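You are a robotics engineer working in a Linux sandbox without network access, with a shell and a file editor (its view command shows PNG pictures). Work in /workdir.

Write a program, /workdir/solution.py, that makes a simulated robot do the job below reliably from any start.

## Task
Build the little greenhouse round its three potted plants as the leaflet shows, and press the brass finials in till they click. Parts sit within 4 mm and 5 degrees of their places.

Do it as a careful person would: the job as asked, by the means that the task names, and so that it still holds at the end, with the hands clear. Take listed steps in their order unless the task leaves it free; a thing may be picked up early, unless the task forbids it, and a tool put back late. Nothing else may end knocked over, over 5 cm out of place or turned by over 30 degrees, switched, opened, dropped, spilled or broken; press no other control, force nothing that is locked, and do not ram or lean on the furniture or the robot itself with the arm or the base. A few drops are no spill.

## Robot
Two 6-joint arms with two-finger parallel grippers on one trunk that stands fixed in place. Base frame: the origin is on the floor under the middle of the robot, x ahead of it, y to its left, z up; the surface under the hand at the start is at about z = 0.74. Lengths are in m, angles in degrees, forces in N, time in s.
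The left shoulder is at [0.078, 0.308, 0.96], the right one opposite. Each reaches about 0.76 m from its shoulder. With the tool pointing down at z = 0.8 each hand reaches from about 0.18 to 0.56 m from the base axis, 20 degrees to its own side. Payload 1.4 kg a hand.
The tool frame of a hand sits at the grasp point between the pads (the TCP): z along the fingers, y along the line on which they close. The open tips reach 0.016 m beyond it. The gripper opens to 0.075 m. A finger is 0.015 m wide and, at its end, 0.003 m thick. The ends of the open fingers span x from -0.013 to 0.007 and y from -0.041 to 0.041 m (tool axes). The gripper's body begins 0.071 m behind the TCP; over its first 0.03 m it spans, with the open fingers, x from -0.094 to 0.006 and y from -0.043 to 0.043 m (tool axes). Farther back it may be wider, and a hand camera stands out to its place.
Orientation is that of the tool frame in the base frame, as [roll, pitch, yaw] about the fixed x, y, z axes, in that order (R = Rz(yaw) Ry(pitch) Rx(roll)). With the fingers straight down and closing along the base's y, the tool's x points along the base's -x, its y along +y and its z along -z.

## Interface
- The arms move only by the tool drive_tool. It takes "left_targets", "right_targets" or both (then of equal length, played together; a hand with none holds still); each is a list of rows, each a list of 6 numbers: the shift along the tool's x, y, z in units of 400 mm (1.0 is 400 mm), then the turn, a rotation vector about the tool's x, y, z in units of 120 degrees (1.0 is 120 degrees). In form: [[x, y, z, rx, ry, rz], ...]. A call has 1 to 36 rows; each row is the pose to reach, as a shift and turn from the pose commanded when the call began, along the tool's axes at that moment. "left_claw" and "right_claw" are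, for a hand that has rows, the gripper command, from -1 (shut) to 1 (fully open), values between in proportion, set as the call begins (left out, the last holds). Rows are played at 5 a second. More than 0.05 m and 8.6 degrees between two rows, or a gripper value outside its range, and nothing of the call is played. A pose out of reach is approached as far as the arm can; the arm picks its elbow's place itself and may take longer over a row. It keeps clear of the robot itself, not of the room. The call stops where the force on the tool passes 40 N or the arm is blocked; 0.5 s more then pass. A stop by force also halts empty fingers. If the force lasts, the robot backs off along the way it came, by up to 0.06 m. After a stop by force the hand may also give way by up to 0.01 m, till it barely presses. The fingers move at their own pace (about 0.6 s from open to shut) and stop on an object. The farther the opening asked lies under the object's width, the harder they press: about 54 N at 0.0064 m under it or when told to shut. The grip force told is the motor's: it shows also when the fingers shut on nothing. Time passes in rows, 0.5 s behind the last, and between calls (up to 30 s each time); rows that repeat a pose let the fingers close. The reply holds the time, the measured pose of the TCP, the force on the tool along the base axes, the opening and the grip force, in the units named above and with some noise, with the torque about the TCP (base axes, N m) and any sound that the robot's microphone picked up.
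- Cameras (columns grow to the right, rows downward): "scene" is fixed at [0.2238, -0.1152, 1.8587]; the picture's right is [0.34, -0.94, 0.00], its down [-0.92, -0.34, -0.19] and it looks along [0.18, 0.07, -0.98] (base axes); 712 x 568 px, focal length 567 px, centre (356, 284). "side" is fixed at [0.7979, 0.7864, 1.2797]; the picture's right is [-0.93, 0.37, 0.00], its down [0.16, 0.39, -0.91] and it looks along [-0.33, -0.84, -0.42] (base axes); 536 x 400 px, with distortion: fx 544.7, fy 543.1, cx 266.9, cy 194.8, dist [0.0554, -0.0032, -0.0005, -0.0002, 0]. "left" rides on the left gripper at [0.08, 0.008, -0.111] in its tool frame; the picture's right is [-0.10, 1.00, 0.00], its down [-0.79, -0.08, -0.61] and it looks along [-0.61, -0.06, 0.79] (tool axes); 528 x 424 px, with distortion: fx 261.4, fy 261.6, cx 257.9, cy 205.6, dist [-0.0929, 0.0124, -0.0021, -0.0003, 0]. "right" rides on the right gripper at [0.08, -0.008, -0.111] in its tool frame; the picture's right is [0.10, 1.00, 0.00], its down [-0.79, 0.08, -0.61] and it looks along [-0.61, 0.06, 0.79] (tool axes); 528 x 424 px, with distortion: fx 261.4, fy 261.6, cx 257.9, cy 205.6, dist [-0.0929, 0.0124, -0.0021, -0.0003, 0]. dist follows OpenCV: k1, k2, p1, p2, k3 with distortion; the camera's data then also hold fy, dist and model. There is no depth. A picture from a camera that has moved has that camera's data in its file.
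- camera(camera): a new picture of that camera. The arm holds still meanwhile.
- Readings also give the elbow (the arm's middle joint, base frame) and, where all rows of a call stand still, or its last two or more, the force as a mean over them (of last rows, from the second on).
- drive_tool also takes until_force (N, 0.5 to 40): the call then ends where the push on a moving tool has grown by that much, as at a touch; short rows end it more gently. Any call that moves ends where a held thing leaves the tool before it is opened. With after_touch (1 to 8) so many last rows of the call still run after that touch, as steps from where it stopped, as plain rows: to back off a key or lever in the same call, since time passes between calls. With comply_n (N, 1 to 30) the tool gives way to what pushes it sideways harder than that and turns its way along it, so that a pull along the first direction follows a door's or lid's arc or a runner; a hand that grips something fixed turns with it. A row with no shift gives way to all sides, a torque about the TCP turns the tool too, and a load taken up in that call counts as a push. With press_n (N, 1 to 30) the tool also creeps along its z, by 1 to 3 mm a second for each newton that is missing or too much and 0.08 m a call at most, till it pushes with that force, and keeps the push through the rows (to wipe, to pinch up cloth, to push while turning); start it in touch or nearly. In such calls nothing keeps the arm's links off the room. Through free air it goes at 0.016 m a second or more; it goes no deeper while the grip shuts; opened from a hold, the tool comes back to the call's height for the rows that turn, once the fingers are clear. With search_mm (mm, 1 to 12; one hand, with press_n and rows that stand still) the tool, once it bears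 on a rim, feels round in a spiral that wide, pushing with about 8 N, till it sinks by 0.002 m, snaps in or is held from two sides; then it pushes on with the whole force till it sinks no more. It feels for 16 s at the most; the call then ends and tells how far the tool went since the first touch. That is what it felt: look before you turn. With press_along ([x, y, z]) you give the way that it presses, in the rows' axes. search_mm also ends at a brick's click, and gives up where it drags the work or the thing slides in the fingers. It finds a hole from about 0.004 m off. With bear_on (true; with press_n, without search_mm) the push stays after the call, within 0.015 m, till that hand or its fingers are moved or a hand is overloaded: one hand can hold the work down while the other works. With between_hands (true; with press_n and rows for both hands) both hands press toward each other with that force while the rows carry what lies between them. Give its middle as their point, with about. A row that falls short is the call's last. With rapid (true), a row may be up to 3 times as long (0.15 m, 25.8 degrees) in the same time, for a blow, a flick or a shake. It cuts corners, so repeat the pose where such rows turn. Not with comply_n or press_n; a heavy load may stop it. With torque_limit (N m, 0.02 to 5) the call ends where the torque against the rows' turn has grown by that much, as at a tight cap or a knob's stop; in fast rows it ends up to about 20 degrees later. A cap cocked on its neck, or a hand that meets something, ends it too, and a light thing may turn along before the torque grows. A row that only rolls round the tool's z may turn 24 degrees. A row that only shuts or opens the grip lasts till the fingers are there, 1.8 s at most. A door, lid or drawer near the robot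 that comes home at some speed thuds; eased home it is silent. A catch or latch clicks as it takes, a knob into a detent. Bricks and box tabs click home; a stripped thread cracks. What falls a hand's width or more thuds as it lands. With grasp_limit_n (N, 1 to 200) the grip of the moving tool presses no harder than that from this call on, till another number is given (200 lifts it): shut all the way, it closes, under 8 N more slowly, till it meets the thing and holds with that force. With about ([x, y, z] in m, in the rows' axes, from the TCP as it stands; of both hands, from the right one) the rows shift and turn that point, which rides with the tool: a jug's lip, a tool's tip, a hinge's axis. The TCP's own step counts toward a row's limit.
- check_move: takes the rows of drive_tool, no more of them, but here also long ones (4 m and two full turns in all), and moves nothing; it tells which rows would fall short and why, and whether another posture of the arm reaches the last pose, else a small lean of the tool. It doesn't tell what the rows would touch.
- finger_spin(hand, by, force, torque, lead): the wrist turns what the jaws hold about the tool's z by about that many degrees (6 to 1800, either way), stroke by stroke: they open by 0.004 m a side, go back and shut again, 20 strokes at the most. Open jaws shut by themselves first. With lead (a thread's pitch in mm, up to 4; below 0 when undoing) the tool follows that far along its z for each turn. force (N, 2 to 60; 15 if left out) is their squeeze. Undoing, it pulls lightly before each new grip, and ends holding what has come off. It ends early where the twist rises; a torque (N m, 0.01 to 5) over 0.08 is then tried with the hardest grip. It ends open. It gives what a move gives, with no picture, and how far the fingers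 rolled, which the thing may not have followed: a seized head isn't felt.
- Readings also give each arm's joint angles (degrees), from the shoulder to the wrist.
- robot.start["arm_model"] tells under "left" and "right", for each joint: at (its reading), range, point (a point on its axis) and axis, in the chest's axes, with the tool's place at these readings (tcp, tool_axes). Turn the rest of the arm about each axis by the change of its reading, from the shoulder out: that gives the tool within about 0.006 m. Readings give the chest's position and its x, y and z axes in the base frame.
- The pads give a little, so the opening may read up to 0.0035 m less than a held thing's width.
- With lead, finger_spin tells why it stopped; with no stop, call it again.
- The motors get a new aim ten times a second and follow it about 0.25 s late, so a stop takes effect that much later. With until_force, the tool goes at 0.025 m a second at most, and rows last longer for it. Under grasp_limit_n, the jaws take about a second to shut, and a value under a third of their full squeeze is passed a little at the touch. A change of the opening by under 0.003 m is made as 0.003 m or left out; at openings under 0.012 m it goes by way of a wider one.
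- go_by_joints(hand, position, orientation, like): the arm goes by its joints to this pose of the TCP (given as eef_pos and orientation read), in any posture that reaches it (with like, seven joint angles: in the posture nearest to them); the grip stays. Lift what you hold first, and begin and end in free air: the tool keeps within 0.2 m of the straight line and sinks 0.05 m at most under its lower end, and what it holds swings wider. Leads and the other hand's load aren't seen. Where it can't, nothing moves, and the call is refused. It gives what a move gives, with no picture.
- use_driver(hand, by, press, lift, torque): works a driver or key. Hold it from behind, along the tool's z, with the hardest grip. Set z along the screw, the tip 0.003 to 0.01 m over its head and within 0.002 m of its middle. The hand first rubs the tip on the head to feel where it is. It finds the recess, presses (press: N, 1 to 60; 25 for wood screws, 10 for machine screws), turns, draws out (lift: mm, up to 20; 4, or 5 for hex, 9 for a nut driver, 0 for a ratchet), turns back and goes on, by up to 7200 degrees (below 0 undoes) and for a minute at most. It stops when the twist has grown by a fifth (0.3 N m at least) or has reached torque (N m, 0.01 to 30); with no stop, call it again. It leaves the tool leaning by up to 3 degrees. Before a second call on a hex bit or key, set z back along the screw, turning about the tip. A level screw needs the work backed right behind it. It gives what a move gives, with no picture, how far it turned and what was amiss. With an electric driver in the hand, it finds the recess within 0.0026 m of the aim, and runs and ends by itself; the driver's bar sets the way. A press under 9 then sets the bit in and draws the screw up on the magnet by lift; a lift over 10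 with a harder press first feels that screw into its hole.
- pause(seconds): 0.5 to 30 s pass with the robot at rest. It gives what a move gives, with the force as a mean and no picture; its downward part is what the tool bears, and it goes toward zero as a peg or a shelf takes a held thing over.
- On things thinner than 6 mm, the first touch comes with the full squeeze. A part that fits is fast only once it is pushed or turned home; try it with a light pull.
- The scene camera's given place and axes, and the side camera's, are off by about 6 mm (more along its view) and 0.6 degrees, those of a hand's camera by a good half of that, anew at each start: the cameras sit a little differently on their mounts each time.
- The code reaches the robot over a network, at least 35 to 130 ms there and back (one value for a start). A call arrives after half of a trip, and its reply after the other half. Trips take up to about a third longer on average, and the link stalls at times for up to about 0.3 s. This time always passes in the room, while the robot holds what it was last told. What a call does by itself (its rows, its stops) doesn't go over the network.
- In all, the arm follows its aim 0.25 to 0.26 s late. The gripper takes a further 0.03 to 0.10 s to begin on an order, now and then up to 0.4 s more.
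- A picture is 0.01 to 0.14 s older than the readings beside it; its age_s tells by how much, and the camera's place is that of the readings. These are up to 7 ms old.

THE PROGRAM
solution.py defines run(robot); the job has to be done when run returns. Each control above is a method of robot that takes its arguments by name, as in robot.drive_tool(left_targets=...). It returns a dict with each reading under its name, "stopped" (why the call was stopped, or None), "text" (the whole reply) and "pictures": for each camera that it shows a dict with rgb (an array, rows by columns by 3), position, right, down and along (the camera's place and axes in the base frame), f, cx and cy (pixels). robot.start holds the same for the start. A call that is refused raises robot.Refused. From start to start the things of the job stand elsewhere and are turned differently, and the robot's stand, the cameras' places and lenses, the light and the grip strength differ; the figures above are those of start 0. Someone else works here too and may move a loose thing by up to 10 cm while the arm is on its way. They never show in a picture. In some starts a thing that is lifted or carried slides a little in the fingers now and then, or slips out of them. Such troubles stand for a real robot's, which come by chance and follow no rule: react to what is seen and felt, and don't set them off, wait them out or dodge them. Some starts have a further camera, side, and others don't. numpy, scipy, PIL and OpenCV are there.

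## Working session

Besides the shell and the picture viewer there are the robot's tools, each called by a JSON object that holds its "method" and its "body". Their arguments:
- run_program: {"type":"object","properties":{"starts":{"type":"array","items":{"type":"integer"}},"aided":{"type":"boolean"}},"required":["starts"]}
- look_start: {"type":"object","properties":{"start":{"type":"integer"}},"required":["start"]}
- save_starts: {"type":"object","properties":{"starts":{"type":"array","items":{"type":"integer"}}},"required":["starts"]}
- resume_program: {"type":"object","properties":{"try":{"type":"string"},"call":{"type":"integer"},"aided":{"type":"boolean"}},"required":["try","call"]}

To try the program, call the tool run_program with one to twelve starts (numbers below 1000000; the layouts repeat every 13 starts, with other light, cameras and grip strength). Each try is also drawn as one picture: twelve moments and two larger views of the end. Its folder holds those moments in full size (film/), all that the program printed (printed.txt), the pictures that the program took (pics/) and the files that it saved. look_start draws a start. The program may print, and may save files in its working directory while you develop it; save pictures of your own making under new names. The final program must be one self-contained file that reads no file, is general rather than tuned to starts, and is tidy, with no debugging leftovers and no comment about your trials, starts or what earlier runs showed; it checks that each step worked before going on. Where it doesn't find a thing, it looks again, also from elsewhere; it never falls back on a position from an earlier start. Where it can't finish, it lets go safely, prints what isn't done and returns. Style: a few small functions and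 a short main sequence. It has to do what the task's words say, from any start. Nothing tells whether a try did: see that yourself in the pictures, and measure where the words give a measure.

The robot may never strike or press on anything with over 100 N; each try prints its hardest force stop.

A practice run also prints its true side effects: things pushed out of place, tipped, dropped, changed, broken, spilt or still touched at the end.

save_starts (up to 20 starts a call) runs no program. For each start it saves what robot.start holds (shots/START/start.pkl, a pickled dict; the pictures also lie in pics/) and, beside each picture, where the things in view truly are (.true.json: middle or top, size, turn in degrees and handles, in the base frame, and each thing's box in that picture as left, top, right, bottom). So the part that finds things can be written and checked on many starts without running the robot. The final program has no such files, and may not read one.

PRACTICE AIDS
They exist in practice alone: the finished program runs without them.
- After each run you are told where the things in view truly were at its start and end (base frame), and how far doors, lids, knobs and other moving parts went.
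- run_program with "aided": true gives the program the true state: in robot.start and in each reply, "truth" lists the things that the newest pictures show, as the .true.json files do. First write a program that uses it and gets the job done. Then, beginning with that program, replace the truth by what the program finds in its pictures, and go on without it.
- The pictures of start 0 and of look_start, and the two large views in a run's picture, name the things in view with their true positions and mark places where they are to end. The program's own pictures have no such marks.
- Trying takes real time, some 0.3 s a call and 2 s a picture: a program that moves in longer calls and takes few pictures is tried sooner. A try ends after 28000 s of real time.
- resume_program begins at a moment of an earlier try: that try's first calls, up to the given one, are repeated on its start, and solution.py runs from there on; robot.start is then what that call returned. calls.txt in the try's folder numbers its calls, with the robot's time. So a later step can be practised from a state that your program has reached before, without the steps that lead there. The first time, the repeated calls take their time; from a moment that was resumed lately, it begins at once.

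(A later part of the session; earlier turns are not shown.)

```bash
cd /workdir && cat src/c_shapes.py src/d_arm.py
```

```text
# ---------------------------------------------------------------- the kit: measures in mm, about the middle of the base on the mat

SQUARE, ROUND = rectangle(-1, 1, -1, 1), circle(0, 0, 1, 24)
BOTH = (-1, 1)
CORNERS = [(46 * a, 80 * b) for a in BOTH for b in BOTH]
UPRIGHT, FLAT = np.eye(3), turn(Y, 90)
MAT_TOP, TABLE_DEPTH, ROOF_PITCH = 0.749, 0.009, 31.8


def mat_shape():
    outline = rectangle(-215, 145, -400, 400)
    racks = [block(10, 365, 220, 34, 0, 17, "wood"), block(-162.5, 365, 81, 30, 0, 9, "wood")]
    racks += [block(x + 4.95 * s, 225, 6, 70, 0, 16, "wood") for x in (110, 58, 6, -46) for s in BOTH]
    racks += [block(x + 6.35 * s, 225, 6, 80, 0, 10, "wood") for x in (-105, -165) for s in BOTH]
    return Shape([slab(outline, -0.1, 0, "mat"), slab(outline, -9, -0.1, "wood")] + racks)


def base_shape():
    holes = [block(x, y, 9, 9, 21, 21.05, "hole") for x, y in CORNERS]
    rings = [slab(circle(0, y, radius, 24), low, high, material) for y in (-48, 0, 48)
             for radius, low, high, material in ((21.6, 21, 22.6, "grey"), (16.5, 22.6, 22.65, "wood"))]
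    return Shape([block(0, 0, 132, 200, 0, 21, "wood")] + holes + rings)


def pot_shape(colour, plant):
    return Shape(turned([(0, 15), (38, 21.2)], colour, ROUND) + [slab(ROUND * 18.7, 38, 38.05, "hole")]
                 + turned([(38, 15), (50, 18), (59, 9)], plant, circle(0, 0, 1, 8)))


def post_shape():
    quarters = [block(5.35 * a, 5.35 * b, 7.3, 7.3, 16, 115.7, "white") for a in BOTH for b in BOTH]
    tenons = [(0, 3.2), (2, 4.6), (16, 4.6)], [(115.7, 4.6), (130, 4.6), (132, 3.2)]
    return Shape(quarters + [block(0, 0, 9.2, 9.2, 16, 115.7, "hole")] + [s for t in tenons for s in turned(t, "white", SQUARE)])


def pane_shape(width, mullions):
    sides = [block(0, s * (width - 6.4) / 2, 2.6, 6.4, 0, 99, "frame") for s in BOTH]
    rails = [block(0, 0, 2.6, width - 12.8, z, z + 4, "frame") for z in (0, 95)]
    return Shape(sides + rails + [block(0, y, 2.6, 2, 4, 95, "frame") for y in mullions] + [block(0, 0, 2.4, width, 0, 99, "glass")])


def eaves_shape():
    bars = [block(46 * s, 0, 24, 184, 0, 12, "white") for s in BOTH] + [block(0, 73.5 * s, 68, 37, 0, 12, "white") for s in BOTH]
    holes = [block(x, y, 10, 10, -0.05, 12.05, "hole") for x, y in CORNERS]
    return Shape(bars + holes + [block(0, 66 * s, 51, 6.2, 12, 12.05, "hole") for s in BOTH])


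def gable_shape():
    solids = [block(0, 0, 6, 48, 0, 10, "white"), block(0, 0, 6, 13.6, 10, 44, "white"), slab(circle(0, 27, 7.5), -3.05, 3.05, "frame", 0)]
    for s in BOTH:
        solids += [slab([(6.8 * s, 10), (61.5 * s, 10), (61.5 * s, 19.7), (6.8 * s, 53.6)], -3, 3, "white", 0),
                   block(0, 64.75 * s, 6, 6.5, 10, 24.6, "white")]
    return Shape(solids)


def ridge_shape():
    ends = [block(0, 77.5 * s, 12, 15, 0, 4, "white") for s in BOTH] + [block(0, 76 * s, 4.6, 4.6, 18, 18.05, "hole") for s in BOTH]
    return Shape([block(0, 0, 12, 170, 4, 18, "white"), block(0, 0, 12, 124, 0, 4, "white")] + ends)


def finial_shape():
    return Shape(turned([(0, 1.5), (1, 1.9), (8, 1.9), (8, 5.4), (9.5, 5.4), (11, 3), (15, 6), (23, 6), (27, 1.9), (34, 0.6)], "brass"))


def roof_shape():
    frame = [block(0, 78 * s, 58, 4, 0, 2.8, "frame") for s in BOTH] + [block(27 * s, 0, 4, 152, 0, 2.8, "frame") for s in BOTH]
    frame += [block(0, 26 * s, 50, 2, 0, 2.8, "frame") for s in BOTH]
    return Shape(frame + turned([(2.8, 4), (9, 4), (9, 6.1), (18, 6.1)], "brass") + [block(0, 0, 58, 160, 0, 2.6, "glass")])


def surroundings():
    """The table, the leaning leaflet and the things beside the mat, as far as the arms have to keep off them."""
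    leaflet = slab([(155, -9), (450, -9), (450, 260), (330, 260)], -400, 340, "paper", 1)
    neighbours = [slab(rectangle(-20, 500, 425, 900), -9, 45, "glass"), slab(rectangle(-20, 500, 530, 900), -9, 215, "glass")]
    return Shape([slab(rectangle(-260, 500, -408, 1200), -45, -9, "table"), leaflet] + neighbours)


TRUNK = Shape([slab(rectangle(-120, 158, -435, 435), 770, 868, "clutter"), block(0, 0, 150, 150, 0, 1700, "clutter")]
              + [slab(circle(60, 300 * s, 55, 8), 860, 1000, "clutter") for s in BOTH])


class Kind:
    """A sort of part: its shape, how many turns about its z leave it as it is, the points by which it meets its place,
    its pinches (point, closing axis, width, how far the tips go past the point, cost), and the attitudes in which it can lie."""

    def __init__(self, shape, turns, feet, pinches, rests, spacing=9, skews=(0,), drops=(0,), leeway=0.7, force=5, slots=()):
        self.rests, self.leeway, self.force, self.slots = rests, leeway / 1000, force, slots
        self.shape, self.turns = shape, pose(R=turn(Z, np.arange(turns) * 360 / turns))
        self.feet, self.pinches, self.skews, self.drops = mm(*feet), pinches, np.array(skews), mm(*drops)
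        steps = [np.linspace(a, b, int((b - a) * 1000 / spacing) + 2) for a, b in zip(shape.low, shape.high)]
        grid = np.array(list(itertools.product(*steps)))
        points = np.vstack([grid[shape.distance(grid) < 0.0005], shape.corners[::max(1, len(shape.corners) // 40)]])
        self.balls = np.c_[points, np.full(len(points), 0.002)]


def pane_kind(width, mullions, skews):
    top = [((0, y, z), X, 3, 8, (y / 40) ** 2 + (z - 88) / 12) for y in np.arange(0, width / 2 - 10, 12) for z in (88, 95, 99)]
    side = [((0, width / 2 - 9, z), X, 3, 8, 1) for z in (30, 55, 80)]
    return Kind(pane_shape(width, mullions), 2, [(0, s * width / 2, 0) for s in BOTH], top + side, [FLAT], 14, skews, (0, 9, 18), force=4, slots=(0.1,))


POTS = {"blue": "aloe", "red": "moss", "yellow": "houseleek"}
KINDS = {colour: Kind(pot_shape(colour, plant), 24, [(0, 0, 0)], [((0, 0, 33), Y, 41, 9, 0)], [UPRIGHT, turn(Y, 81)], leeway=1.2, force=2)
         for colour, plant in POTS.items()}
KINDS.update(
    post=Kind(post_shape(), 4, [(0, 0, 0)], [((0, 0, z), Y, 18, bite, abs(z - 80) / 70 + (13 - bite) / 5)
                                             for z in (35, 55, 75, 92, 106) for bite in (13, 8)], [FLAT], force=9),
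    wide=pane_kind(150, (-25, 25), range(-28, 29, 4)),
    narrow=pane_kind(82, (0,), range(-16, 17, 4)),
    eaves=Kind(eaves_shape(), 2, [(x, y, 0) for x, y in CORNERS],
               [((46, y, 7), X, 24, 5, abs(y) / 50) for y in (-36, -18, 0, 18, 36)]
               + [((x, 73.5, 7), Y, 37, 5, 0.4 + abs(x) / 50) for x in (-15, 0, 15)], [UPRIGHT], 12),
    gable=Kind(gable_shape(), 2, [(0, 24 * s, 0) for s in BOTH],
               [((0, y, z), X, 6, 9, y / 30) for y, z in ((0, 32), (12, 38), (26, 31), (45, 21))] + [((0, 0, 2), Y, 48, 3, 1)],
               [FLAT], leeway=0.4),
    ridge=Kind(ridge_shape(), 2, [(0, 66 * s, 0) for s in BOTH],
               [((0, y, 11), X, 12, 7, y / 45) for y in (0, 20, 45, 72)] + [((0, 25, 9), Z, 18, 5, 1)], [UPRIGHT, FLAT], leeway=0.5),
    finial=Kind(finial_shape(), 24, [(0, 0, 0)], [((0, 0, 19), Y, 12, 4, 0), ((0, 0, 17), Z, 34, 4, 6)], [FLAT], leeway=0.4),
    roof=Kind(roof_shape(), 2, [(29 * a, 66 * b, 0) for a in BOTH for b in BOTH],
              [((0, 0, 14), turn(Z, a) @ X, 12, 6, 0) for a in range(0, 180, 15)]
              + [((x, 71, 1.4), Z, 3, 8, 1.5) for x in (-12, 12)] + [((20, y, 1.4), Z, 3, 8, 1) for y in (-50, 50)], [UPRIGHT], 14, force=2))


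def roof_place(side):
    slope = turn(Y, side * ROOF_PITCH)
    return pose(mm(61.2 * side, 0, 143) - slope @ mm(29 * side, 0, 0), slope)


# The leaflet's steps in order: what goes where, and how far above its place a part comes free.
STEPS = [("red", pose(mm(0, 0, 21)), 4), ("blue", pose(mm(0, 48, 21)), 4), ("yellow", pose(mm(0, -48, 21)), 4)]
STEPS += [("post", pose(mm(x, y, 5)), 16) for x, y in ((46, -80), (-46, -80), (46, 80), (-46, 80))]
STEPS += [("wide", pose(mm(46 * s, 0, 21)), 116) for s in (1, -1)]
STEPS += [("narrow", pose(mm(0, 80 * s, 21), turn(Z, 90)), 116) for s in BOTH]
STEPS += [("eaves", pose(mm(0, 0, 121)), 16)]
STEPS += [("gable", pose(mm(0, 66 * s, 123), turn(Z, 90)), 10) for s in BOTH]
STEPS += [("ridge", pose(mm(0, 0, 163)), 14)]
STEPS += [("finial", pose(mm(0, 76 * s, 173)), 8) for s in BOTH]
STEPS += [("roof", roof_place(s), 8) for s in (1, -1)]

RACKED = [("post", mm(x, 365, 1)) for x in (-80, -20, 40, 100)]
RACKED += [(kind, mm(x, 225, 0)) for kind, xs in (("wide", (110, 58)), ("narrow", (6, -46)), ("gable", (-105, -165))) for x in xs]
LOOSE = ["eaves", "ridge", "roof", "roof", "red", "blue", "yellow", "finial", "finial"]

# ---------------------------------------------------------------- the hand and arm: what they hide and what they may touch

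# Sections of a finger along the tool's z: its extent in x, and its inner and outer face beyond half the opening.
FINGER = np.array([[16, -5.3, 5.2, 0, 2.7], [6, -14.5, 5.2, -0.1, 4.2], [-6, -25.8, 5.2, 0.5, 6.5], [-18, -36.5, 5.2, 1.2, 9.8],
                   [-30, -48.5, 5.2, 2, 15.3], [-42, -67, 5.2, 2.7, 20.4], [-52, -86, 5.2, 3.3, 24.1], [-62, -90, 5.2, 3.5, 27]])
OPEN, PADS, TIP = 0.075, mm((0, 0, 10)), mm((0, 0, 16))


def finger_balls():
    rows = []
    for z, count in ((14.6, 3), (8, 4), (0, 4), (-8, 5), (-18, 5), (-29, 5), (-41, 5), (-53, 6)):
        low, high, inner, outer = (np.interp(-z, -FINGER[:, 0], column) for column in FINGER.T[1:])
        radius = (outer - inner) / 2
        rows += [(x, inner + radius, z, radius) for x in np.linspace(low + radius, high - radius, count)]
    return np.array(rows) / 1000


FINGER_BALLS = finger_balls()
PALM_BALLS = np.array([(x, y, -76, 14) for x in (-81, -56, -32, -7) for y in (-34, -11, 11, 34)]
                      + [(-44, 0, z, 34) for z in (-110, -140)] + [(x, 0, -121, 10) for x in (5, 25, 45, 65)] + [(86, 0, -119, 21)]) / 1000
LINK_BALLS = {1: mm((0, 0, 130, 50), (0, 0, 200, 50), (0, 0, 264, 55)),
              2: mm((60, 0, 60, 48), (120, 0, 60, 42), (180, 0, 60, 42), (245, 0, 60, 45)),
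              3: mm((40, 0, 45, 38), (74, 0, 50, 38), (74, 0, 0, 38))}


def finger_shape(side):
    sections = [np.insert(rectangle(low, high, side * inner, side * outer), 2, z, 1) for z, low, high, inner, outer in FINGER]
    return Shape([(a, b, "finger") for a, b in zip(sections, sections[1:])])


FINGERS = [finger_shape(s) for s in BOTH]
PALM = Shape([block(-44, 0, 102, 96, -92, -60, "clutter"), slab(circle(-44, 0, 34, 8), -170, -92, "clutter"),
              block(30, 0, 90, 16, -129, -115, "clutter"), block(87, 0, 30, 40, -137, -116, "clutter")])
LINKS = {1: Shape([block(0, 0, 80, 90, 0, 300, "clutter")]), 2: Shape([block(125, 0, 320, 76, 20, 100, "clutter")]),
         3: Shape([block(55, 0, 110, 72, -36, 86, "clutter")])}
MOUNTS = {"left": pose(mm(80, 8, -111), rot(np.radians([-28.4, -31.35, 91.8]))),
          "right": pose(mm(80, -8, -111), rot(np.radians([-30.5, -27.7, 81.15])))}


def carried(T, balls):
    centres = apply(T, balls[..., :3])
    return np.concatenate([centres, np.broadcast_to(balls[..., 3:], centres.shape[:-1] + (1,))], -1)


def hand_balls(T, opening):
    """Balls (x, y, z, radius) that fill the hand at each of the tool poses."""
    finger = FINGER_BALLS + np.asarray(opening)[..., None, None] * (0, 0.5, 0, 0)
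    return np.concatenate([carried(T, finger), carried(T, finger * (1, -1, 1, 1)), carried(T, PALM_BALLS)], -2)


def hand_bodies(opening=OPEN):
    palm = Body("hand", PALM)
    return [palm] + [Body("finger", shape, palm, pose(s * opening / 2 * Y)) for s, shape in zip(BOTH, FINGERS)]


def clearance(balls, bodies, enough=0.03):
    """For each set of balls (sets x balls x 4), the least distance to the bodies, up to what is enough."""
    flat = balls.reshape(-1, 4)
    gaps = np.full(len(flat), enough)
    reach = flat[:, 3] + enough
    for body in bodies:
        T, shape = body.pose, body.shape
        middle, half = apply(T, shape.middle)[0], np.abs(T[:3, :3]) @ (shape.high - shape.middle)
        near = np.flatnonzero(np.abs(flat[:, 2] - middle[2]) < half[2] + reach)
        for axis in (1, 0):
            near = near[np.abs(flat[near, axis] - middle[axis]) < half[axis] + reach[near]]
        for some in np.array_split(near, len(near) // 20000 + 1) if len(near) else ():
            gaps[some] = np.minimum(gaps[some], shape.distance(apply(inv(T), flat[some, :3])) - flat[some, 3])
    return gaps.reshape(balls.shape[:-1]).min(-1)


# ---------------------------------------------------------------- an arm: where it truly is, and moving it against its friction

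class Errors:
    """A Kalman filter for how an arm differs from its readings: where it stands, and several terms for each joint."""

    # Degrees for: offset, play, a remainder that holds only nearby, sag, and waves along the joint's range.
    SPREAD = np.radians([2.0, 0.07, 0.25, 0.5, 0.4, 0.4, 0.15, 0.15])
    PLAY, NEARBY = 1, 2

    def __init__(self, hand):
        self.hand = hand
        self.mean = np.zeros(6 + 6 * len(self.SPREAD))
        self.joints = self.mean[6:].reshape(6, -1)
        self.joints[:, self.PLAY] = np.radians(-0.14)
        self.cov = np.diag(np.r_[mm(8, 8, 3), np.radians([0.1, 0.1, 0.6]), np.tile(self.SPREAD, 6)] ** 2)

    @property
    def stand(self):
        return nudge(self.mean[:6])

    def terms(self, q, strain=0.0):
        one = np.ones_like(q)
        lever = jacobian(self.hand, q)[..., 2, :] / 0.5
        return np.stack([one, one * strain, one, lever, np.sin(q), np.cos(q), np.sin(3 * q), np.cos(3 * q)], -1)

    def offset(self, q, strain=0.0):
        return (self.terms(q, strain) * self.joints).sum(-1)

    def travel(self, change):
        """The nearby remainder fades as the joints move on."""
        keep = np.exp(-norm(change) / np.radians(40)) * 0.99
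        nearby = np.arange(6 + self.NEARBY, len(self.mean), len(self.SPREAD))
        self.mean[nearby] *= keep
        self.cov[nearby] *= keep
        self.cov[:, nearby] *= keep
        self.cov[nearby, nearby] += (1 - keep ** 2) * self.SPREAD[self.NEARBY] ** 2

    def slopes(self, q, strain):
        """The tool's shift and turn, in its own axes, for each unknown."""
        T = fk(self.hand, q)
        stand = np.block([[np.eye(3), np.cross(np.eye(3), T[:3, 3]).T], [np.zeros((3, 3)), np.eye(3)]])
        joints = (jacobian(self.hand, q)[..., None] * self.terms(q, strain)).reshape(6, -1)
        return np.kron(np.eye(2), T[:3, :3].T) @ np.c_[stand, joints]

    def learn(self, slopes, before, after, twist):
        gain = self.cov @ slopes.T @ np.linalg.inv(before)
        self.mean += gain @ twist
        self.cov -= gain @ (before - after) @ gain.T


def worst(miss):
    """The largest of the misses sideways, in height and in turn."""
    return max(norm(miss[:-1, :2].ravel()), norm(miss[:-1, 2]), norm(miss[-1]))


class Arm:
    """Joint angles here are those of the links, as well as they are known; aims are what the motors are told."""

    STIFFNESS = np.array([80, 80, 80, 10, 10, 10.0])

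    def __init__(self, shop, hand):
        self.shop, self.hand, self.errors = shop, hand, Errors(hand)
        self.body, *self.fingers = hand_bodies()
        self.links = {k: Body("link", shape) for k, shape in LINKS.items()}
        self.bodies = [self.body] + self.fingers + list(self.links.values())
        self.eye = Body("eye", None, self.body, MOUNTS[hand])
        self.lag = np.radians([[0.5, 1.4, 1.1, 1.0, 0.75, 0.7]] * 2)
        self.strain = np.zeros(6)
        self.held = self.reading = self.aim = None
        self.shunned = []

    def read(self, reply):
        q = np.radians(np.delete(reply[self.hand + "_joint angles"], 2) - JOINT_ZERO) * JOINT_SIGNS[self.hand]
        J = jacobian(self.hand, q)[:3]
        q = q + J.T @ np.linalg.solve(J @ J.T + 0.012 * np.eye(3), reply[self.hand + "_eef_pos"] - fk(self.hand, q)[:3, 3])
        if self.reading is None:
            self.reading = self.aim = q
        self.errors.travel(q - self.reading)
        self.strain = np.clip(self.strain + (q - self.reading) / np.radians(0.13), -1, 1)
        self.reading, self.opening = q, reply[self.hand + "_opening"]
        self.force = np.array(reply[self.hand + "_force"])
        self.update()

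    def update(self):
        self.q = self.reading + self.errors.offset(self.reading, self.strain)
        self.show(self.q)

    def show(self, q):
        """Put the arm's bodies at these joint angles."""
        frames = self.frames(q)
        self.body.put(None, frames[-1])
        for k, link in self.links.items():
            link.put(None, frames[k])
        for s, finger in zip(BOTH, self.fingers):
            finger.put(self.body, pose(s * self.opening / 2 * Y))

    def frames(self, q):
        stand = self.errors.stand
        return [stand @ T for T in chain(self.hand, q)]

    def ik(self, T):
        return ik(self.hand, inv(self.errors.stand) @ T)

    def room(self, q):
        return np.minimum(room(q - self.errors.joints[:, 0]), np.degrees(q[..., 2] - LOW[2]) + 2)

    def balls(self, q, opening):
        """Balls that fill the hand and the links, and how far the hand keeps from its own arm and from where the robot
        would stop it for the sake of its trunk."""
        frames = self.frames(q)
        hand = hand_balls(frames[-1], opening)
        links = np.concatenate([carried(frames[k], balls) for k, balls in LINK_BALLS.items()], -2)
        own = (norm(links[..., :3] - hand[..., -1:, :3]) - links[..., 3] - hand[..., -1:, 3]).min(-1)
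        close = frames[-1][..., 0, 3] < 0.38
        if close.any():
            as_read = hand_balls(fk(self.hand, self.motors(q[close])), np.broadcast_to(opening, close.shape)[close])
            own[close] = np.minimum(own[close], clearance(as_read, [self.shop.trunk], 0.05) - 0.014)
        return np.concatenate([hand, links[..., 1:, :]], -2), own

    def qualms(self, T):
        """A cost for tool poses near those at which something has gone wrong."""
        return sum(1.5 * np.exp(-(norm(T[:, :3, 3] - bad[:3, 3]) / 0.06) ** 2 - norm(rotvec(inv(bad) @ T) / 0.5) ** 2) for bad in self.shunned)

    def hop(self, aim):
        """Give the motors an aim close by. Going by joints stirs the other joints less than a row does. False if refused."""
        T = fk(self.hand, aim)
        angles = Rotation.from_matrix(T[:3, :3]).as_euler("xyz", degrees=True)
        like = np.insert(np.degrees(aim) * JOINT_SIGNS[self.hand] + JOINT_ZERO, 2, 0)
        try:
            self.shop.call("go_by_joints", hand=self.hand, position=T[:3, 3].tolist(), orientation=angles.tolist(), like=like.tolist())
        except Trouble:
            return False
        self.aim = aim
        self.shop.check_holds()
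        return True

    def sync(self):
        """Make the aim known by sending the arm to where it is."""
        self.hop(self.reading)

    def play(self, aims, opening=None, **options):
        """Send the motors through these aims, a row each. False if the robot stopped on the way."""
        rows, last = [], self.aim
        for aim in np.clip(aims, LOW, HIGH):
            T = fk(self.hand, np.linspace(last, aim, 5))
            steps = 4 * twist_of(inv(T[:-1]) @ T[1:])
            count = int(max(norm(steps[:, :3]).max() / 0.046, norm(steps[:, 3:]).max() / np.radians(7.9))) + 1
            rows += list(np.linspace(last, aim, count + 1)[1:])
            last = aim
        if opening is not None:
            options[self.hand + "_claw"] = float(np.clip(2 * opening / OPEN - 1, -1, 1))
        for some in np.array_split(np.array(rows), (len(rows) + 35) // 36):
            twists = twist_of(inv(fk(self.hand, self.aim)) @ fk(self.hand, some)) / np.repeat([0.4, np.radians(120)], 3)
            stopped = self.shop.call("drive_tool", **{self.hand + "_targets": twists.tolist()}, **options)["stopped"]
            self.aim = self.reading if stopped else some[-1]
            if stopped:
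                self.sync()
            self.shop.check_holds()
            if stopped:
                return False
        return True

    def motors(self, q):
        return q - self.errors.offset(q - self.errors.joints[:, 0])

    def slack(self):
        return self.aim - self.motors(self.q)

    def lead(self, lean):
        """How far the aims must be ahead for the joints to move up (lean 1), move down (-1), or rest with the least strain (0)."""
        return (self.lag[0] * (lean + 1) + self.lag[1] * (lean - 1)) / 2

    def aims_for(self, path):
        """Aims that lead each joint by its lag in the way it is going."""
        lean, leans = np.zeros(6), []
        for step in np.diff(np.vstack([self.q, path]), axis=0):
            lean = np.clip(lean + step / np.radians(0.03), -1, 1)
            leans.append(lean)
        return self.motors(path) + self.lead(np.array(leans)), lean

    def follow(self, path, opening=None, free=True, torques=0.0):
        """Go along joint angles. In free air, learn from the end of the move how far each joint lags."""
        aims, lean = self.aims_for(np.vstack([path, path[-1]]))
        done = self.play(aims + torques / self.STIFFNESS, opening)
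        if done and free:
            for lag, s in zip(self.lag, (1, -1)):
                lag += 0.6 * (lean == s) * np.clip(s * self.slack() - lag, -0.01, 0.01)
            self.lag = np.clip(self.lag, np.radians(0.1), np.radians(3.5))
        return done

    def travel(self, corners, opening=None):
        """Make a long move. The robot may fall a little short of its rows on the way, so the aim is made known anew."""
        path = self.paced(corners)
        for some in np.array_split(path, (len(path) + 31) // 32):
            done = self.follow(some, opening) and np.abs(self.q - some[-1]).max() < np.radians(12)
            self.sync()
            if not done:
                break
        return done

    def paced(self, corners, pace=0.04):
        """Rows along straight joint moves through the corners, slower at each of them."""
        rows = []
        for start, end in zip(corners, corners[1:]):
            T = fk(self.hand, np.linspace(start, end, 12))
            steps = twist_of(inv(T[:-1]) @ T[1:])
            way = max(norm(steps[:, :3]).sum(), 0.32 * norm(steps[:, 3:]).sum(), 0.25 * np.abs(end - start).max(), 1e-6)
            done = 0.0
            while done < way:
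                done += min(pace, 0.012 + 0.8 * done, 0.008 + 0.5 * (way - done))
                rows.append(start + min(done / way, 1) * (end - start))
        return np.array(rows)

    def straight(self, T, pace):
        """Joint angles along a straight move of the tool."""
        start = self.body.pose
        twist = twist_of(inv(start) @ T)
        count = int(max(norm(twist[:3]), 0.3 * norm(twist[3:])) / pace) + 1
        return self.ik(start @ nudge(np.linspace(0, 1, count + 1)[1:, None] * twist))

    def line(self, T, pace=0.01, free=True, torques=0.0):
        path = self.straight(T, pace)
        if np.abs(np.diff(np.vstack([self.q, path]), axis=0)).max() > np.radians(30):
            raise Trouble(f"the {self.hand} arm can't go straight there")
        return self.follow(path, None, free, torques)

    def grip(self, opening, force=200):
        return self.play([self.aim] * (2 if force > 60 else 6), opening, grasp_limit_n=force)

    def relax(self):
        """Ease the joints till their friction alone holds them, so that nothing springs when the fingers let go."""
        eased = self.motors(self.q) + np.clip(self.slack(), 0.7 * self.lead(-1), 0.7 * self.lead(1))
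        if np.abs(eased - self.aim).max() > np.radians(0.2) and not self.hop(eased):
            self.play([eased])

    def ghost(self, T):
        """Bodies that stand for the arm with its tool at another pose."""
        self.show(self.ik(T))
        bodies = [Body(b.name, b.shape, None, b.pose) for b in self.bodies]
        self.show(self.q)
        return bodies

    def misses(self, T, points):
        """How far points of the tool frame have to go yet for the tool to be at a pose."""
        return apply(T, points) - apply(self.body.pose, points)

    def over(self, T, height):
        """The tool pose from which the shoulder alone lowers the tool to a pose."""
        q = self.ik(T)
        return self.frames(q + height / jacobian(self.hand, q)[2, 1] * np.eye(6)[1])[-1]

    def dip(self, depth):
        """Lower the tool by the shoulder alone: the other joints stay stuck, so the tool keeps its line."""
        steps = np.linspace(0, depth, int(abs(depth) / 0.003) + 2)[1:, None]
        return self.follow(self.q - steps / jacobian(self.hand, self.q)[2, 1] * np.eye(6)[1], free=False)

    def amiss(self, T, points, within):
        """How far the tool is off a pose, and how each joint changes that, in units of what is allowed sideways, in height
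        and in turn. Sideways counts what a dip would leave."""
        here, J = self.body.pose, jacobian(self.hand, self.q)
        moves = J[:3].T + np.cross(J[3:].T, (apply(here, points) - here[:3, 3])[:, None])
        down = moves[:, 1].mean(0)
        W = (np.eye(3) - np.outer(Z, down * (1, 1, 0) / down[2])) / np.array([within[0], within[0], within[1]]) / np.sqrt(len(points))
        return (np.vstack([self.misses(T, points) @ W, rotvec(T @ inv(here)) / within[2]]),
                np.concatenate([(moves @ W).transpose(0, 2, 1), J[None, 3:] / within[2]]))

    def settle(self, T, points, within, tries=14):
        """Bring the tool to a pose. Every joint that is moved sticks and slips a little, so each try moves only those
        that are needed."""
        for _ in range(tries):
            miss, A = self.amiss(T, points, within)
            if worst(miss) < 1:
                return True
            scatter = np.radians([0.06, 0.15, 0.1, 0.12, 0.16, 0.22] + np.array([0, 0.12, 0.3, 0.12, 0, 0]) / np.cos(min(self.q[2] - 0.24, 0)))
            options = []
            for used in itertools.product((0, 1), repeat=6):
                B = (A * used).reshape(-1, 6)
                step = np.linalg.solve(B.T @ B + 100 * np.eye(6), B.T @ miss.ravel())
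                left = miss - A @ step
                options.append((np.sum(left ** 2) + np.sum((B * scatter) ** 2) + 1e3 * max(worst(left) - 0.8, 0), list(step)))
            if not self.follow(self.q + np.array(min(options)[1])[None]):
                break
        return False

    def torques(self, forces, points):
        """What the joints bear when points of the tool frame exert these forces."""
        lever = apply(self.body.pose, points).mean(0) - self.body.pose[:3, 3]
        return np.concatenate([forces, np.cross(lever, forces)], -1) @ jacobian(self.hand, self.q)

    def push(self, force, points, sway=0.0):
        """Bear down on points of the tool frame by the give of the joints, swaying once round by a share of the force."""
        ring = turn(Z, np.arange(0, 450, 45)) @ X * sway * force
        torques = self.torques(np.vstack([np.outer([0.3, 0.6, 1], -force * Z), ring[:len(ring) * bool(sway)] - force * Z, -force * Z]), points)
        return self.play(self.motors(self.q) + torques / self.STIFFNESS + self.lead(np.clip(torques / 0.15, -1, 1)))
```

```bash
cd /workdir && cat src/h_work.py src/i_main.py
```

```text
# ---------------------------------------------------------------- taking, passing and setting parts

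HOVER, CATCH = 0.007, 0.002


def raised(T, height):
    return pose(height * Z) @ T


def held_grip(arm):
    return Grips(inv(arm.held.local)[None], np.array([arm.held.width]), np.zeros(1))


def attach(arm, part, grip):
    """Hang a part on the hand that has shut on it. The pads centre it and turn it square."""
    slip = twist_of(inv(arm.body.pose) @ part.pose @ grip.taken()[0]) * (1, 0, 1, 0, 1, 0)
    part.put(arm.body, nudge(slip) @ inv(grip.poses[0]), doubt(1.2, 1.5))
    arm.held, part.width, part.home, part.plain = part, grip.widths[0], None, 0.0


def reach_round(shop, arm, part, grip, way, eyes):
    """Bring the open fingers round a part, looking again at each stage."""
    target = lambda distance: pose(distance * way) @ part.pose @ grip.taken()[0]
    for distance in (STANDOFF, 0.012, 0.0):
        for _ in range(2):
            if arm.room(arm.ik(target(distance))) < 0 or not arm.line(target(distance)):
                raise Trouble(f"the {part.name} is out of reach")
            if distance == 0:
                arm.settle(target(0), PADS, (0.0012, 0.0018, 0.035))
                break
            if not shop.look(eyes, part) and part.due > 25 and distance == STANDOFF and part.hangs_on(shop.mat):
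                raise Trouble(f"the {part.name} no longer shows")
            if norm(arm.misses(target(distance), PADS))[0] < 0.004:
                break
    if norm(arm.misses(target(0), PADS))[0] > 0.004:
        raise Trouble(f"the fingers do not get round the {part.name}")


def shut(shop, arm, grip):
    """Shut the fingers. If what they meet is not as wide as it should be, open them again and say False."""
    width, skew = grip.widths[0], abs(grip.skews[0])
    arm.grip(0.0, 12 if skew else 200)
    if max(width - 0.004, 0.0009) < arm.opening < width + 0.003 + 0.0004 * skew:
        return True
    arm.grip(max(grip.opening()[0], min(arm.opening + 0.01, OPEN)))
    shop.draw_off(arm)
    return False


def lift(shop, arm, start):
    """Draw the held part straight up from a tool pose. If it jams in its rack, set it back rather than drag the rack along."""
    part, T, aside = arm.held, highest(shop, arm, start, (0.05, 0.04, 0.032)), 0 * Z
    for _ in range(3):
        arm.follow(arm.ik(pose(aside + np.linspace(0 * Z, (T - start)[:3, 3], 8)) @ start))
        miss = arm.misses(T, PADS)[0]
        if miss[2] < 0.014:
            return arm.grip(0.0)
        aside = aside + miss * (1, 1, 0)
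    arm.line(start, 0.005, free=False)
    let_go(shop, arm)
    part.unsettle(5, 4)
    raise Trouble(f"the {part.name} is stuck")


def take(shop, part, arm, grip, way):
    """Pick a part up, unless it turns out to lie so differently that the grip has to be chosen anew."""
    opening, before = grip.opening()[0], part.pose
    starts = arm.ik(pose(np.array([[0.03], [0.015], [0]]) * unit(way + Z) + STANDOFF * way) @ part.pose @ grip.taken()[0])
    gaps = np.where(arm.room(starts) > 2, shop.gaps(arm, starts, opening, shop.standing()), -1)
    shop.go(arm, starts[np.minimum(gaps, 0.015).argmax()], opening)
    if not (shop.look([arm], part) or shop.look([arm], part)):
        shop.forget(part)
        raise Trouble(f"the {part.name} is not where it was seen")
    if norm(apply(part.pose, part.kind.feet) - apply(before, part.kind.feet)).max() > 0.008:
        return
    reach_round(shop, arm, part, grip, way, [arm])
    start = arm.body.pose
    if not shut(shop, arm, grip):
        shop.forget(part)
        raise Trouble(f"the fingers have missed the {part.name}")
    attach(arm, part, grip)
    lift(shop, arm, start)


def let_go(shop, arm):
    part, arm.held = arm.held, None
    arm.relax()
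    arm.grip(min(part.width + 0.011, OPEN))
    part.put(shop.mat, inv(shop.mat.pose) @ part.pose, doubt(1.5, 2))
    shop.draw_off(arm)


def fitting_pose(shop, part, goal, depth, height):
    """The pose of a part at some height over its goal on the base, moved as the parts that take it are moved from their places."""
    mates = [p for p in shop.parts if p.home is not None and p.name not in POTS]
    feet, shifts = apply(raised(goal, height), part.kind.feet), []
    for foot, entry in zip(feet, apply(raised(goal, depth), part.kind.feet)):
        gaps = [m.shape.distance(apply(inv(m.home), entry))[0] for m in mates]
        mate = mates[np.argmin(gaps)] if min(gaps, default=1) < 0.012 else None
        shifts.append(apply(mate.local @ inv(mate.home), foot)[0] - foot if mate else 0 * foot)
    middle, shifts = feet.mean(0), np.array(shifts)
    levers = np.cross(np.eye(3), (feet - middle)[:, None]).transpose(0, 2, 1).reshape(-1, 3)
    tilt = np.linalg.solve(levers.T @ levers + 1e-4 * np.eye(3), levers.T @ shifts.ravel())
    return shop.base.pose @ pose(middle + shifts.mean(0), rot(tilt)) @ pose(-middle) @ raised(goal, height)


def clicked(shop):
    return "snap" in shop.heard or "click" in shop.heard


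def press(shop, arm, eyes, tool):
    """Push the held part straight down, harder each time, till it clicks. Failing that, line it up anew and push again."""
    part = arm.held
    for most in (14, 20, 26):
        for force in np.linspace(6, most, 4):
            if clicked(shop) or not arm.push(force, part.feet(), 0.12 * (force > 12)):
                break
            if height_left(arm, tool(0), part.feet()) < -0.005 - 0.0005 * force:
                break
        arm.relax()
        if clicked(shop) or norm(arm.misses(tool(0), part.feet())).max() > 0.008:
            break
        part.unsettle(1.5, 2)
        shop.jolt(2)
        shop.look(eyes, part)
        arm.line(tool(0.001), 0.002, free=False)
    return clicked(shop)


def height_left(arm, T, feet):
    return -arm.misses(T, feet)[:, 2].min()


def astray(arm, T, feet):
    return norm(arm.misses(T, feet)[:, :2]).max()


def sink(arm, T, feet, within, force, caught=0):
    """Lower the held part to a tool pose in short moves. Where it catches, bear on it with a sway, up to this force."""
    least = height_left(arm, T, feet)
    while (left := height_left(arm, T, feet)) > within and caught <= (3 if force else 1) and astray(arm, T, feet) < 0.008:
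        step = min(left, 0.003 if caught else 0.008)
        if caught < 2:
            arm.follow(arm.straight(raised(T, left - step - 0.001 - 0.002 * caught), 0.004), free=False)
        else:
            arm.push(force * (caught - 1) / 2, feet, 0.3)
            arm.relax()
        caught = caught + 1 if least - height_left(arm, T, feet) < step / 3 else 0
        least = min(least, height_left(arm, T, feet))
    return left <= within


def see_held(shop, eyes, part):
    if not (shop.look(eyes, part) or shop.look(eyes, part)):
        raise Trouble(f"the {part.name} does not show in the hand")


def rise(arm, T):
    """Take the held part straight up to the height of a tool pose."""
    arm.line(raised(arm.body.pose, max(arm.misses(T, arm.held.feet())[:, 2].max(), 0)), 0.005, free=False)


def dip_in(shop, arm, eyes, tool, depth, aside):
    """Line the held part up over an opening and dip it in. False if it meets the rim."""
    part, bite = arm.held, min(depth, 0.005)
    within = (part.kind.leeway, 0.003, 0.022)
    for _ in range(4):
        feet, T = part.feet(), arm.over(pose(aside) @ tool(depth), HOVER)
        if worst(arm.amiss(T, feet, within)[0]) < 1.3:
            break
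        near = norm(arm.misses(T, feet)).max() < 0.005
        if arm.settle(T, feet, within) and near:
            break
        see_held(shop, eyes, part)
    feet, T = part.feet(), tool(depth - bite)
    for more in (0, 0.002, 0.005, 0.009):
        if height_left(arm, T, feet) > bite / 2 and (not more or astray(arm, T, feet) < 0.004):
            arm.dip(more + height_left(arm, T, feet))
    return astray(arm, T, feet) < 0.004 and sink(arm, T, feet, bite / 2, part.kind.force, 2) and astray(arm, T, feet) < 0.004


def enter(shop, arm, eyes, tool, depth):
    """Get the held part started in its opening. Where it meets the rim, lift it and try a little aside."""
    part, bearing, spread = arm.held, shop.random.uniform(0, 360), 0.002 if arm.shunned else 0.001
    for attempt in range(5):
        aside = turn(Z, bearing + 120 * attempt) @ X * spread * (attempt > 1)
        if all(dip_in(shop, arm, eyes, tool, height, aside) for height in (depth, *part.kind.slots)):
            return True
        rise(arm, tool(depth + HOVER + 0.002))
        part.unsettle(1.5, 2)
        shop.jolt(1.5)
        see_held(shop, eyes, part)
    return False


def lower(shop, arm, eyes, tool, height):
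    """Bring a part that has entered its opening down to a height, and see that it has truly got there."""
    part = arm.held
    for _ in range(3):
        sink(arm, tool(height), part.feet(), 0.0012, part.kind.force)
        arm.relax()
        part.unsettle(1.5, 2)
        shop.jolt(1.5)
        shop.look(eyes, part)
        if astray(arm, tool(height), part.feet()) > 0.004:
            return False
        if height_left(arm, tool(height), part.feet()) < 0.0025:
            return True
    return False


def guide_in(shop, arm, eyes, tool, depth, drop):
    """Take the held part from over its opening to where it is let go. A pane may turn in the fingers once it runs in its slots."""
    slots = arm.held.kind.slots
    if not enter(shop, arm, eyes, tool, depth):
        return False
    if slots:
        arm.grip(0.0, 15)
    return all(lower(shop, arm, eyes, tool, height) for height in [0.6 * top for top in slots] + [drop])


def highest(shop, arm, T, heights):
    """The tool pose raised by the first of these heights that the arm reaches with room to spare."""
    poses = raised(T, np.array(heights)[:, None])
    q = arm.ik(poses)
    easy = (arm.room(q) > 2) & (shop.gaps(arm, q, arm.opening, shop.standing()) > 0.01)
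    return poses[easy.argmax() if easy.any() else -1]


def post_watcher(shop, arm, tool, depth):
    """Bring the other hand's camera to where it adds most to the sight of the held part's feet. Gives the arms to look from."""
    part, other = arm.held, shop.other(arm)
    points = np.vstack([apply(tool(depth + h) @ part.local, part.kind.feet) for h in (0, 0.012)] + [apply(tool(depth) @ part.local, part.shape.middle)])
    ghosts = arm.bodies + [b for h in (0, depth / 2) for b in arm.ghost(tool(h))] + arm.ghost(tool(0) @ pose(-STANDOFF * Z))
    judge = lambda ways: 3 * np.log(shop.blur(arm, tool(depth + HOVER), ways))
    return [arm] + [other] * shop.watch(other, points, ghosts, judge=judge)


def pointing(shop, spots, leans):
    """Random tool poses with the shut fingertips at these spots, leaning by so many degrees."""
    spins = turn(Z, shop.random.uniform(0, 360, (2, len(spots))))
    return pose(spots, spins[0] @ turn(Y, 180 - shop.random.uniform(*leans, len(spots))) @ spins[1]) @ pose(-TIP[0])


def ridge_touch(shop, arm, ridge, tool, depth):
    """A pose on the ridge for the other hand's fingertips: well back from the finial, and with a good sight of it."""
    other, levers = shop.other(arm), shop.random.uniform(0.045, 0.135, 6000)
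    end = np.sign(apply(inv(ridge.pose) @ tool(0), arm.held.feet())[0, 1])
    T = pointing(shop, apply(ridge.pose, np.outer(end * (0.076 - levers), Y) + 0.018 * Z), (0, 70))
    ghosts = [b for there in (tool(0), tool(depth + 0.03), tool(0) @ pose(-STANDOFF * Z)) for b in arm.ghost(there)]
    costs = ease_along(other, T, [0.03 * Z, 0.012 * Z], 0.0, shop.standing(), np.zeros(len(T))) + 0.12 / levers + 2 * (1 + T[:, 2, 2])
    ok = np.isfinite(costs)
    gaps = clearance(other.balls(other.ik(T[ok]), 0.0)[0], ghosts)
    costs[ok] += np.where(gaps > 0.012, 100 * (0.03 - gaps), np.inf)
    some = best_few(costs, 24)
    if len(some):
        return inv(ridge.pose) @ T[some[(costs[some] + 2 * np.log(shop.blur(arm, tool(depth + HOVER), other.ik(T[some])))).argmin()]]


def hold_down(shop, arm, tool, depth):
    """Rest the other hand on the ridge, which would see-saw when a finial is pressed into its overhanging end."""
    other, ridge = shop.other(arm), next(p for p in shop.parts if p.name == "ridge")
    touch = ridge_touch(shop, arm, ridge, tool, depth)
    if touch is None:
        raise Trouble("the other hand can't hold the ridge down")
    shop.go(other, other.ik(raised(ridge.pose @ touch, 0.03)), 0.0)
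    for height in (0.014, HOVER):
        shop.look([other, arm], arm.held)
        other.settle(other.over(ridge.pose @ touch, height), TIP, (0.0015, 0.003, 0.1))
    sink(other, raised(ridge.pose @ touch, -0.003), TIP, 0.001, 0)
    other.push(1.5, TIP)
    ridge.unsettle(1.5, 0.5)


def set_in_place(shop, arm, depth, goal, drop):
    """Line the held part up over its place under both cameras, lower it in and let go."""
    part = arm.held
    tool = lambda height: fitting_pose(shop, part, goal, depth, height) @ inv(part.local)
    shop.go(arm, arm.ik(highest(shop, arm, tool(depth), (0.03, 0.022, 0.015))))
    eyes, feet = post_watcher(shop, arm, tool, depth), part.feet()
    part.unsettle(2.5, 3.5)
    see_held(shop, eyes, part)
    if norm(part.feet() - feet).max() > 0.006:
        return
    if part.name == "finial":
        hold_down(shop, arm, tool, depth)
        see_held(shop, eyes, part)
    inside = guide_in(shop, arm, eyes, tool, depth, CATCH if part.name == "finial" else drop)
    if part.name == "finial":
        inside = clicked(shop) or (inside and press(shop, arm, eyes, tool))
    if not inside:
        rise(arm, tool(depth + 0.015))
        arm.grip(0.0)
        shop.jolt(3)
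        raise Trouble(f"the {part.name} does not go in")
    let_go(shop, arm)
    part.put(shop.base, inv(shop.base.pose) @ fitting_pose(shop, part, goal, depth, 0), doubt(1.5, 1.5))
    shop.jolt(1.5)
    if not shop.look(eyes, part):
        shop.forget(part)
        raise Trouble(f"the {part.name} does not show at its place")


def set_down(shop, arm, spot):
    """Lay the held part on a free spot of the mat."""
    part = arm.held
    shop.go(arm, arm.ik(raised(spot, 0.025) @ inv(part.local)))
    part.unsettle(2.5, 3.5)
    shop.look([arm], part)
    T, middle = spot @ inv(part.local), apply(part.local, part.shape.middle)
    arm.line(raised(T, 0.006), free=False)
    sink(arm, T, middle, 0.001, 0)
    if height_left(arm, T, middle) > 0.007:
        arm.line(raised(T, 0.03), free=False)
        raise Trouble(f"something is in the way of laying the {part.name} down")
    let_go(shop, arm)
    part.put(shop.mat, *lying(part.shape, *apply(part.local, part.shape.middle)[0, :2], (inv(shop.mat.pose) @ spot)[:3, :3]))


def meeting(shop, arm, plan, grip):
    """Joint angles at which an arm offers its part, and those from which the other comes to take it with this grip."""
    part, other = arm.held, shop.other(arm)
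    meetings = plan.meetings(arm, 3000)
    takes = meetings @ part.local @ grip.poses[0]
    poses = [(arm, meetings), (arm, meetings @ pose(-0.05 * Z)), (other, takes), (other, takes @ pose(-0.05 * Z))]
    left = np.min([a.room(a.ik(T)) for a, T in poses], 0)
    costs = np.where(left > 4, 6 * norm(arm.ik(meetings) - arm.q) - np.minimum(left, 25) + 8 * arm.qualms(meetings), np.inf)
    costs += np.maximum(np.degrees(np.max([a.ik(T)[:, 2] for a, T in poses], 0)) - 25, 0)  # the robot holds a tightly folded arm back
    if part.name in POTS:
        costs += 200 * (1 - (meetings @ part.local)[:, 2, 2])
    for i in best_few(costs, 60):
        q = np.array([a.ik(T[i]) for a, T in poses])
        gaps = shop.gaps(arm, q[:2], arm.opening, shop.standing()), shop.gaps(other, q[2:], 0.03, shop.standing())
        if np.min(gaps) > 0.025 and shop.gaps(other, q[2:], 0.03, arm.ghost(meetings[i])).min() > 0.008:
            return q[0], q[3]
    raise Trouble("the hands find no place to meet")


def hand_over(shop, arm, plan, grip):
    """Pass the held part to the other hand."""
    part, other = arm.held, shop.other(arm)
    offer, approach = meeting(shop, arm, plan, grip)
    shop.go(arm, offer)
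    shop.go(other, approach, grip.opening()[0])
    part.unsettle(2.5, 3.5)
    shop.look([other, arm], part)
    reach_round(shop, other, part, grip, -other.body.pose[:3, 2], [other, arm])
    if not shut(shop, other, grip):
        raise Trouble(f"the {other.hand} hand has missed the {part.name}")
    opening, arm.held = min(part.width + 0.016, OPEN), None
    attach(other, part, grip)
    arm.grip(opening)
    arm.line(arm.body.pose @ pose(-0.05 * Z))
    shop.park(arm)


# ---------------------------------------------------------------- turning the base, so that the arms reach its far sides

# Shifts (mm) and turns of the base that may help with a step. From the finials on it stands as it stood at first.
STANCES = {"wide": [(-20, 0, 20), (-20, 0, 31), (-20, 0, 42)], "narrow": [(-15, 20, -12), (-15, 20, -22)], "finial": []}
FACES = [(mm(x, 100 * s, 11), -s * Y) for s in BOTH for x in (-50, 0, 50)] + [(mm(66 * s, y, 11), -s * X) for s in BOTH for y in (-80, 0, 80)]
GYRATION = 0.1


def skid(spot, way):
    """How the base shifts and turns for each length that a spot of it is pushed."""
    lever = np.cross(spot, way) * Z
    return np.r_[way, lever / GYRATION ** 2] / (1 + lever @ lever / GYRATION ** 2)


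def shove(shop, spot, inward, way, length):
    """Push a spot on a face of the base with shut fingertips. False if neither hand gets there."""
    base, bodies = shop.base, [b for b in shop.standing() if b is not shop.base]
    touches = pointing(shop, np.tile(spot, (3000, 1)), (15, 55))
    touches = touches[touches[:, :3, 2] @ inward > 0.3]
    T, R, options = base.pose @ touches, base.pose[:3, :3], []
    for arm in shop.arms:
        costs = ease_along(arm, T, [0 * Z, 0.03 * Z - 0.012 * R @ inward], 0.0, bodies, np.zeros(len(T)))
        costs = ease_along(arm, T, [length * R @ way], 0.0, [b for b in bodies if not b.hangs_on(base)], costs)
        costs += 0.3 * norm(arm.ik(T) - arm.q) + 1.5 * (SIDE[arm.hand] * inward[1] > 0)
        options.append((costs.min(), arm, touches[costs.argmin()]))
    cost, arm, touch = min(options, key=lambda o: o[0])
    if cost > 4:
        return False
    shop.go(arm, arm.ik(base.pose @ pose(0.03 * Z - 0.012 * inward) @ touch), 0.0)
    shop.look([arm])
    arm.line(base.pose @ pose(-0.01 * inward) @ touch, 0.008)
    gone = lambda: (apply(inv(base.pose) @ arm.body.pose, TIP)[0] - spot) @ inward / (way @ inward) + 0.003
    for force in range(1, 13):
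        if gone() > length - 0.001:
            break
        arm.line(base.pose @ pose((length - 0.003) * way) @ touch, 0.004, False, arm.torques(force * R @ way, TIP))
    base.put(shop.mat, base.local @ nudge(max(gone(), 0) * skid(spot, way)), sliding(5))
    arm.line(pose(0.005 * Z - 0.015 * R @ inward) @ arm.body.pose, 0.005, False)
    shop.look([arm])
    return True


def move_base(shop, stance):
    """Bring the base to a pose on the mat, stroke by stroke, each the one that does most."""
    weights = np.repeat([1, 0.15], 3)
    for _ in range(20):
        left, strokes = twist_of(inv(shop.base.local) @ stance) * weights, []
        for (spot, inward), slant in itertools.product(FACES, (-25, 0, 25)):
            way = turn(Z, slant) @ inward
            effect = skid(spot, way) * weights
            length = np.clip(effect @ left / (effect @ effect), 0, 0.025)
            strokes.append((norm(left) - norm(left - length * effect), spot, inward, way, length))
        strokes.sort(key=lambda s: -s[0])
        if norm(left) < 0.013 or not any(shove(shop, *stroke) for gain, *stroke in strokes[:16] if gain > 0.002):
            return


def take_stance(shop, name, place, depth):
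    """Turn the base as far as it pays for reaching a place with the arm by the racks."""
    here, options = shop.base.local, []
    for x, y, yaw in [(0, 0, 0)] + STANCES[name]:
        shop.base.local = pose(mm(x, y, 0), turn(Z, yaw))
        reach = Plan(shop, Part(name, shop.mat, place, None), place, depth).worth(shop.arms[0], 0)[1].min(initial=20)
        options.append((reach + 0.04 * abs(yaw) + 0.5 * bool(yaw), shop.base.local))
    shop.base.local, stance = here, min(options, key=lambda o: o[0])[1]
    if not np.allclose(stance, shop.stance):
        move_base(shop, stance)
        shop.stance = stance


# ---------------------------------------------------------------- the steps of the leaflet

def fetch(shop, name, place, depth):
    """Pick up the spare part of a name that is easiest to bring to a place."""
    if not spare(shop, name):
        raise Trouble(f"no {name} is in sight")
    cost, part, *first = min((Plan(shop, part, place, depth).first_grip() for part in spare(shop, name)), key=lambda f: f[0])
    if not np.isfinite(cost):
        shop.forget(part)
        raise Trouble(f"no grip on the {name} leads to its place")
    take(shop, part, *first)


def carry_on(shop, arm, place, depth):
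    """Take the held part one stage nearer to its place."""
    plan = Plan(shop, arm.held, place, depth)
    _, what, how = plan.onward(arm, held_grip(arm))[0]
    if what == "place":
        set_in_place(shop, arm, depth, *how)
    elif what == "pass":
        hand_over(shop, arm, plan, how)
    elif what or not arm.held.kind.slots:
        set_down(shop, arm, how if what else plan.refuge(arm))
    else:
        raise Trouble(f"no way on is found for the {arm.held.name} pane")


def seated(shop, name, place):
    """Whether a part has been seen to sit at this place. It then counts as built in."""
    for part, goal in itertools.product(shop.parts, place @ KINDS[name].turns):
        if part.name == name and part.parent is shop.base and (name != "finial" or clicked(shop)):
            if norm(apply(part.local, part.shape.corners) - apply(goal, part.shape.corners)).max() < 0.0036:
                part.home = goal
                return True
    return False


def fit(shop, name, place, depth):
    """Do one step of the leaflet, trying again after whatever goes wrong. True if the part sits."""
    shop.berths[len(RACKED):], shop.heard, searches = [(name, shop.base, place)], "", 0
    for arm in shop.arms:
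        arm.shunned.clear()
    for _ in range(24):
        try:
            if arm := next((a for a in shop.arms if a.held), None):
                carry_on(shop, arm, place, depth)
            else:
                take_stock(shop, name)
                searches += not spare(shop, name)
                if not seated(shop, name, place):
                    if name in STANCES and not any(p.name == name and p.home is not None for p in shop.parts):
                        take_stance(shop, name, place, depth)
                    fetch(shop, name, place, depth)
        except (Trouble, ValueError, IndexError) as trouble:
            print(f"A setback: {trouble}.")
            for arm in shop.arms:
                arm.shunned.append(arm.body.pose)
        if seated(shop, name, place) or searches == 3:
            break
    return seated(shop, name, place)


def stand_down(shop):
    """Lay down whatever is still held, and take the hands away."""
    for _ in range(4):
        with contextlib.suppress(Trouble):
            for arm in shop.arms:
                if arm.held:
                    set_down(shop, arm, Plan(shop, arm.held, np.eye(4), 0).refuge(arm))
            return shop.clear_away()


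def build(shop):
    """Go through the leaflet in its order, as far as that works. Gives the number of steps that are done."""
    for done, (name, place, depth) in enumerate(STEPS):
        if not fit(shop, name, place, depth / 1000):
            return done
    return len(STEPS)


def run(robot):
    shop, done = Shop(robot), 0
    try:
        survey(shop)
        done = build(shop)
    except Trouble as trouble:
        print(f"Stopped: {trouble}.")
    finally:
        stand_down(shop)
        left = [name for name, _, _ in STEPS[done:]]
        print(f"Not built in: {', '.join(left)}." if left else "The greenhouse is built.")
```

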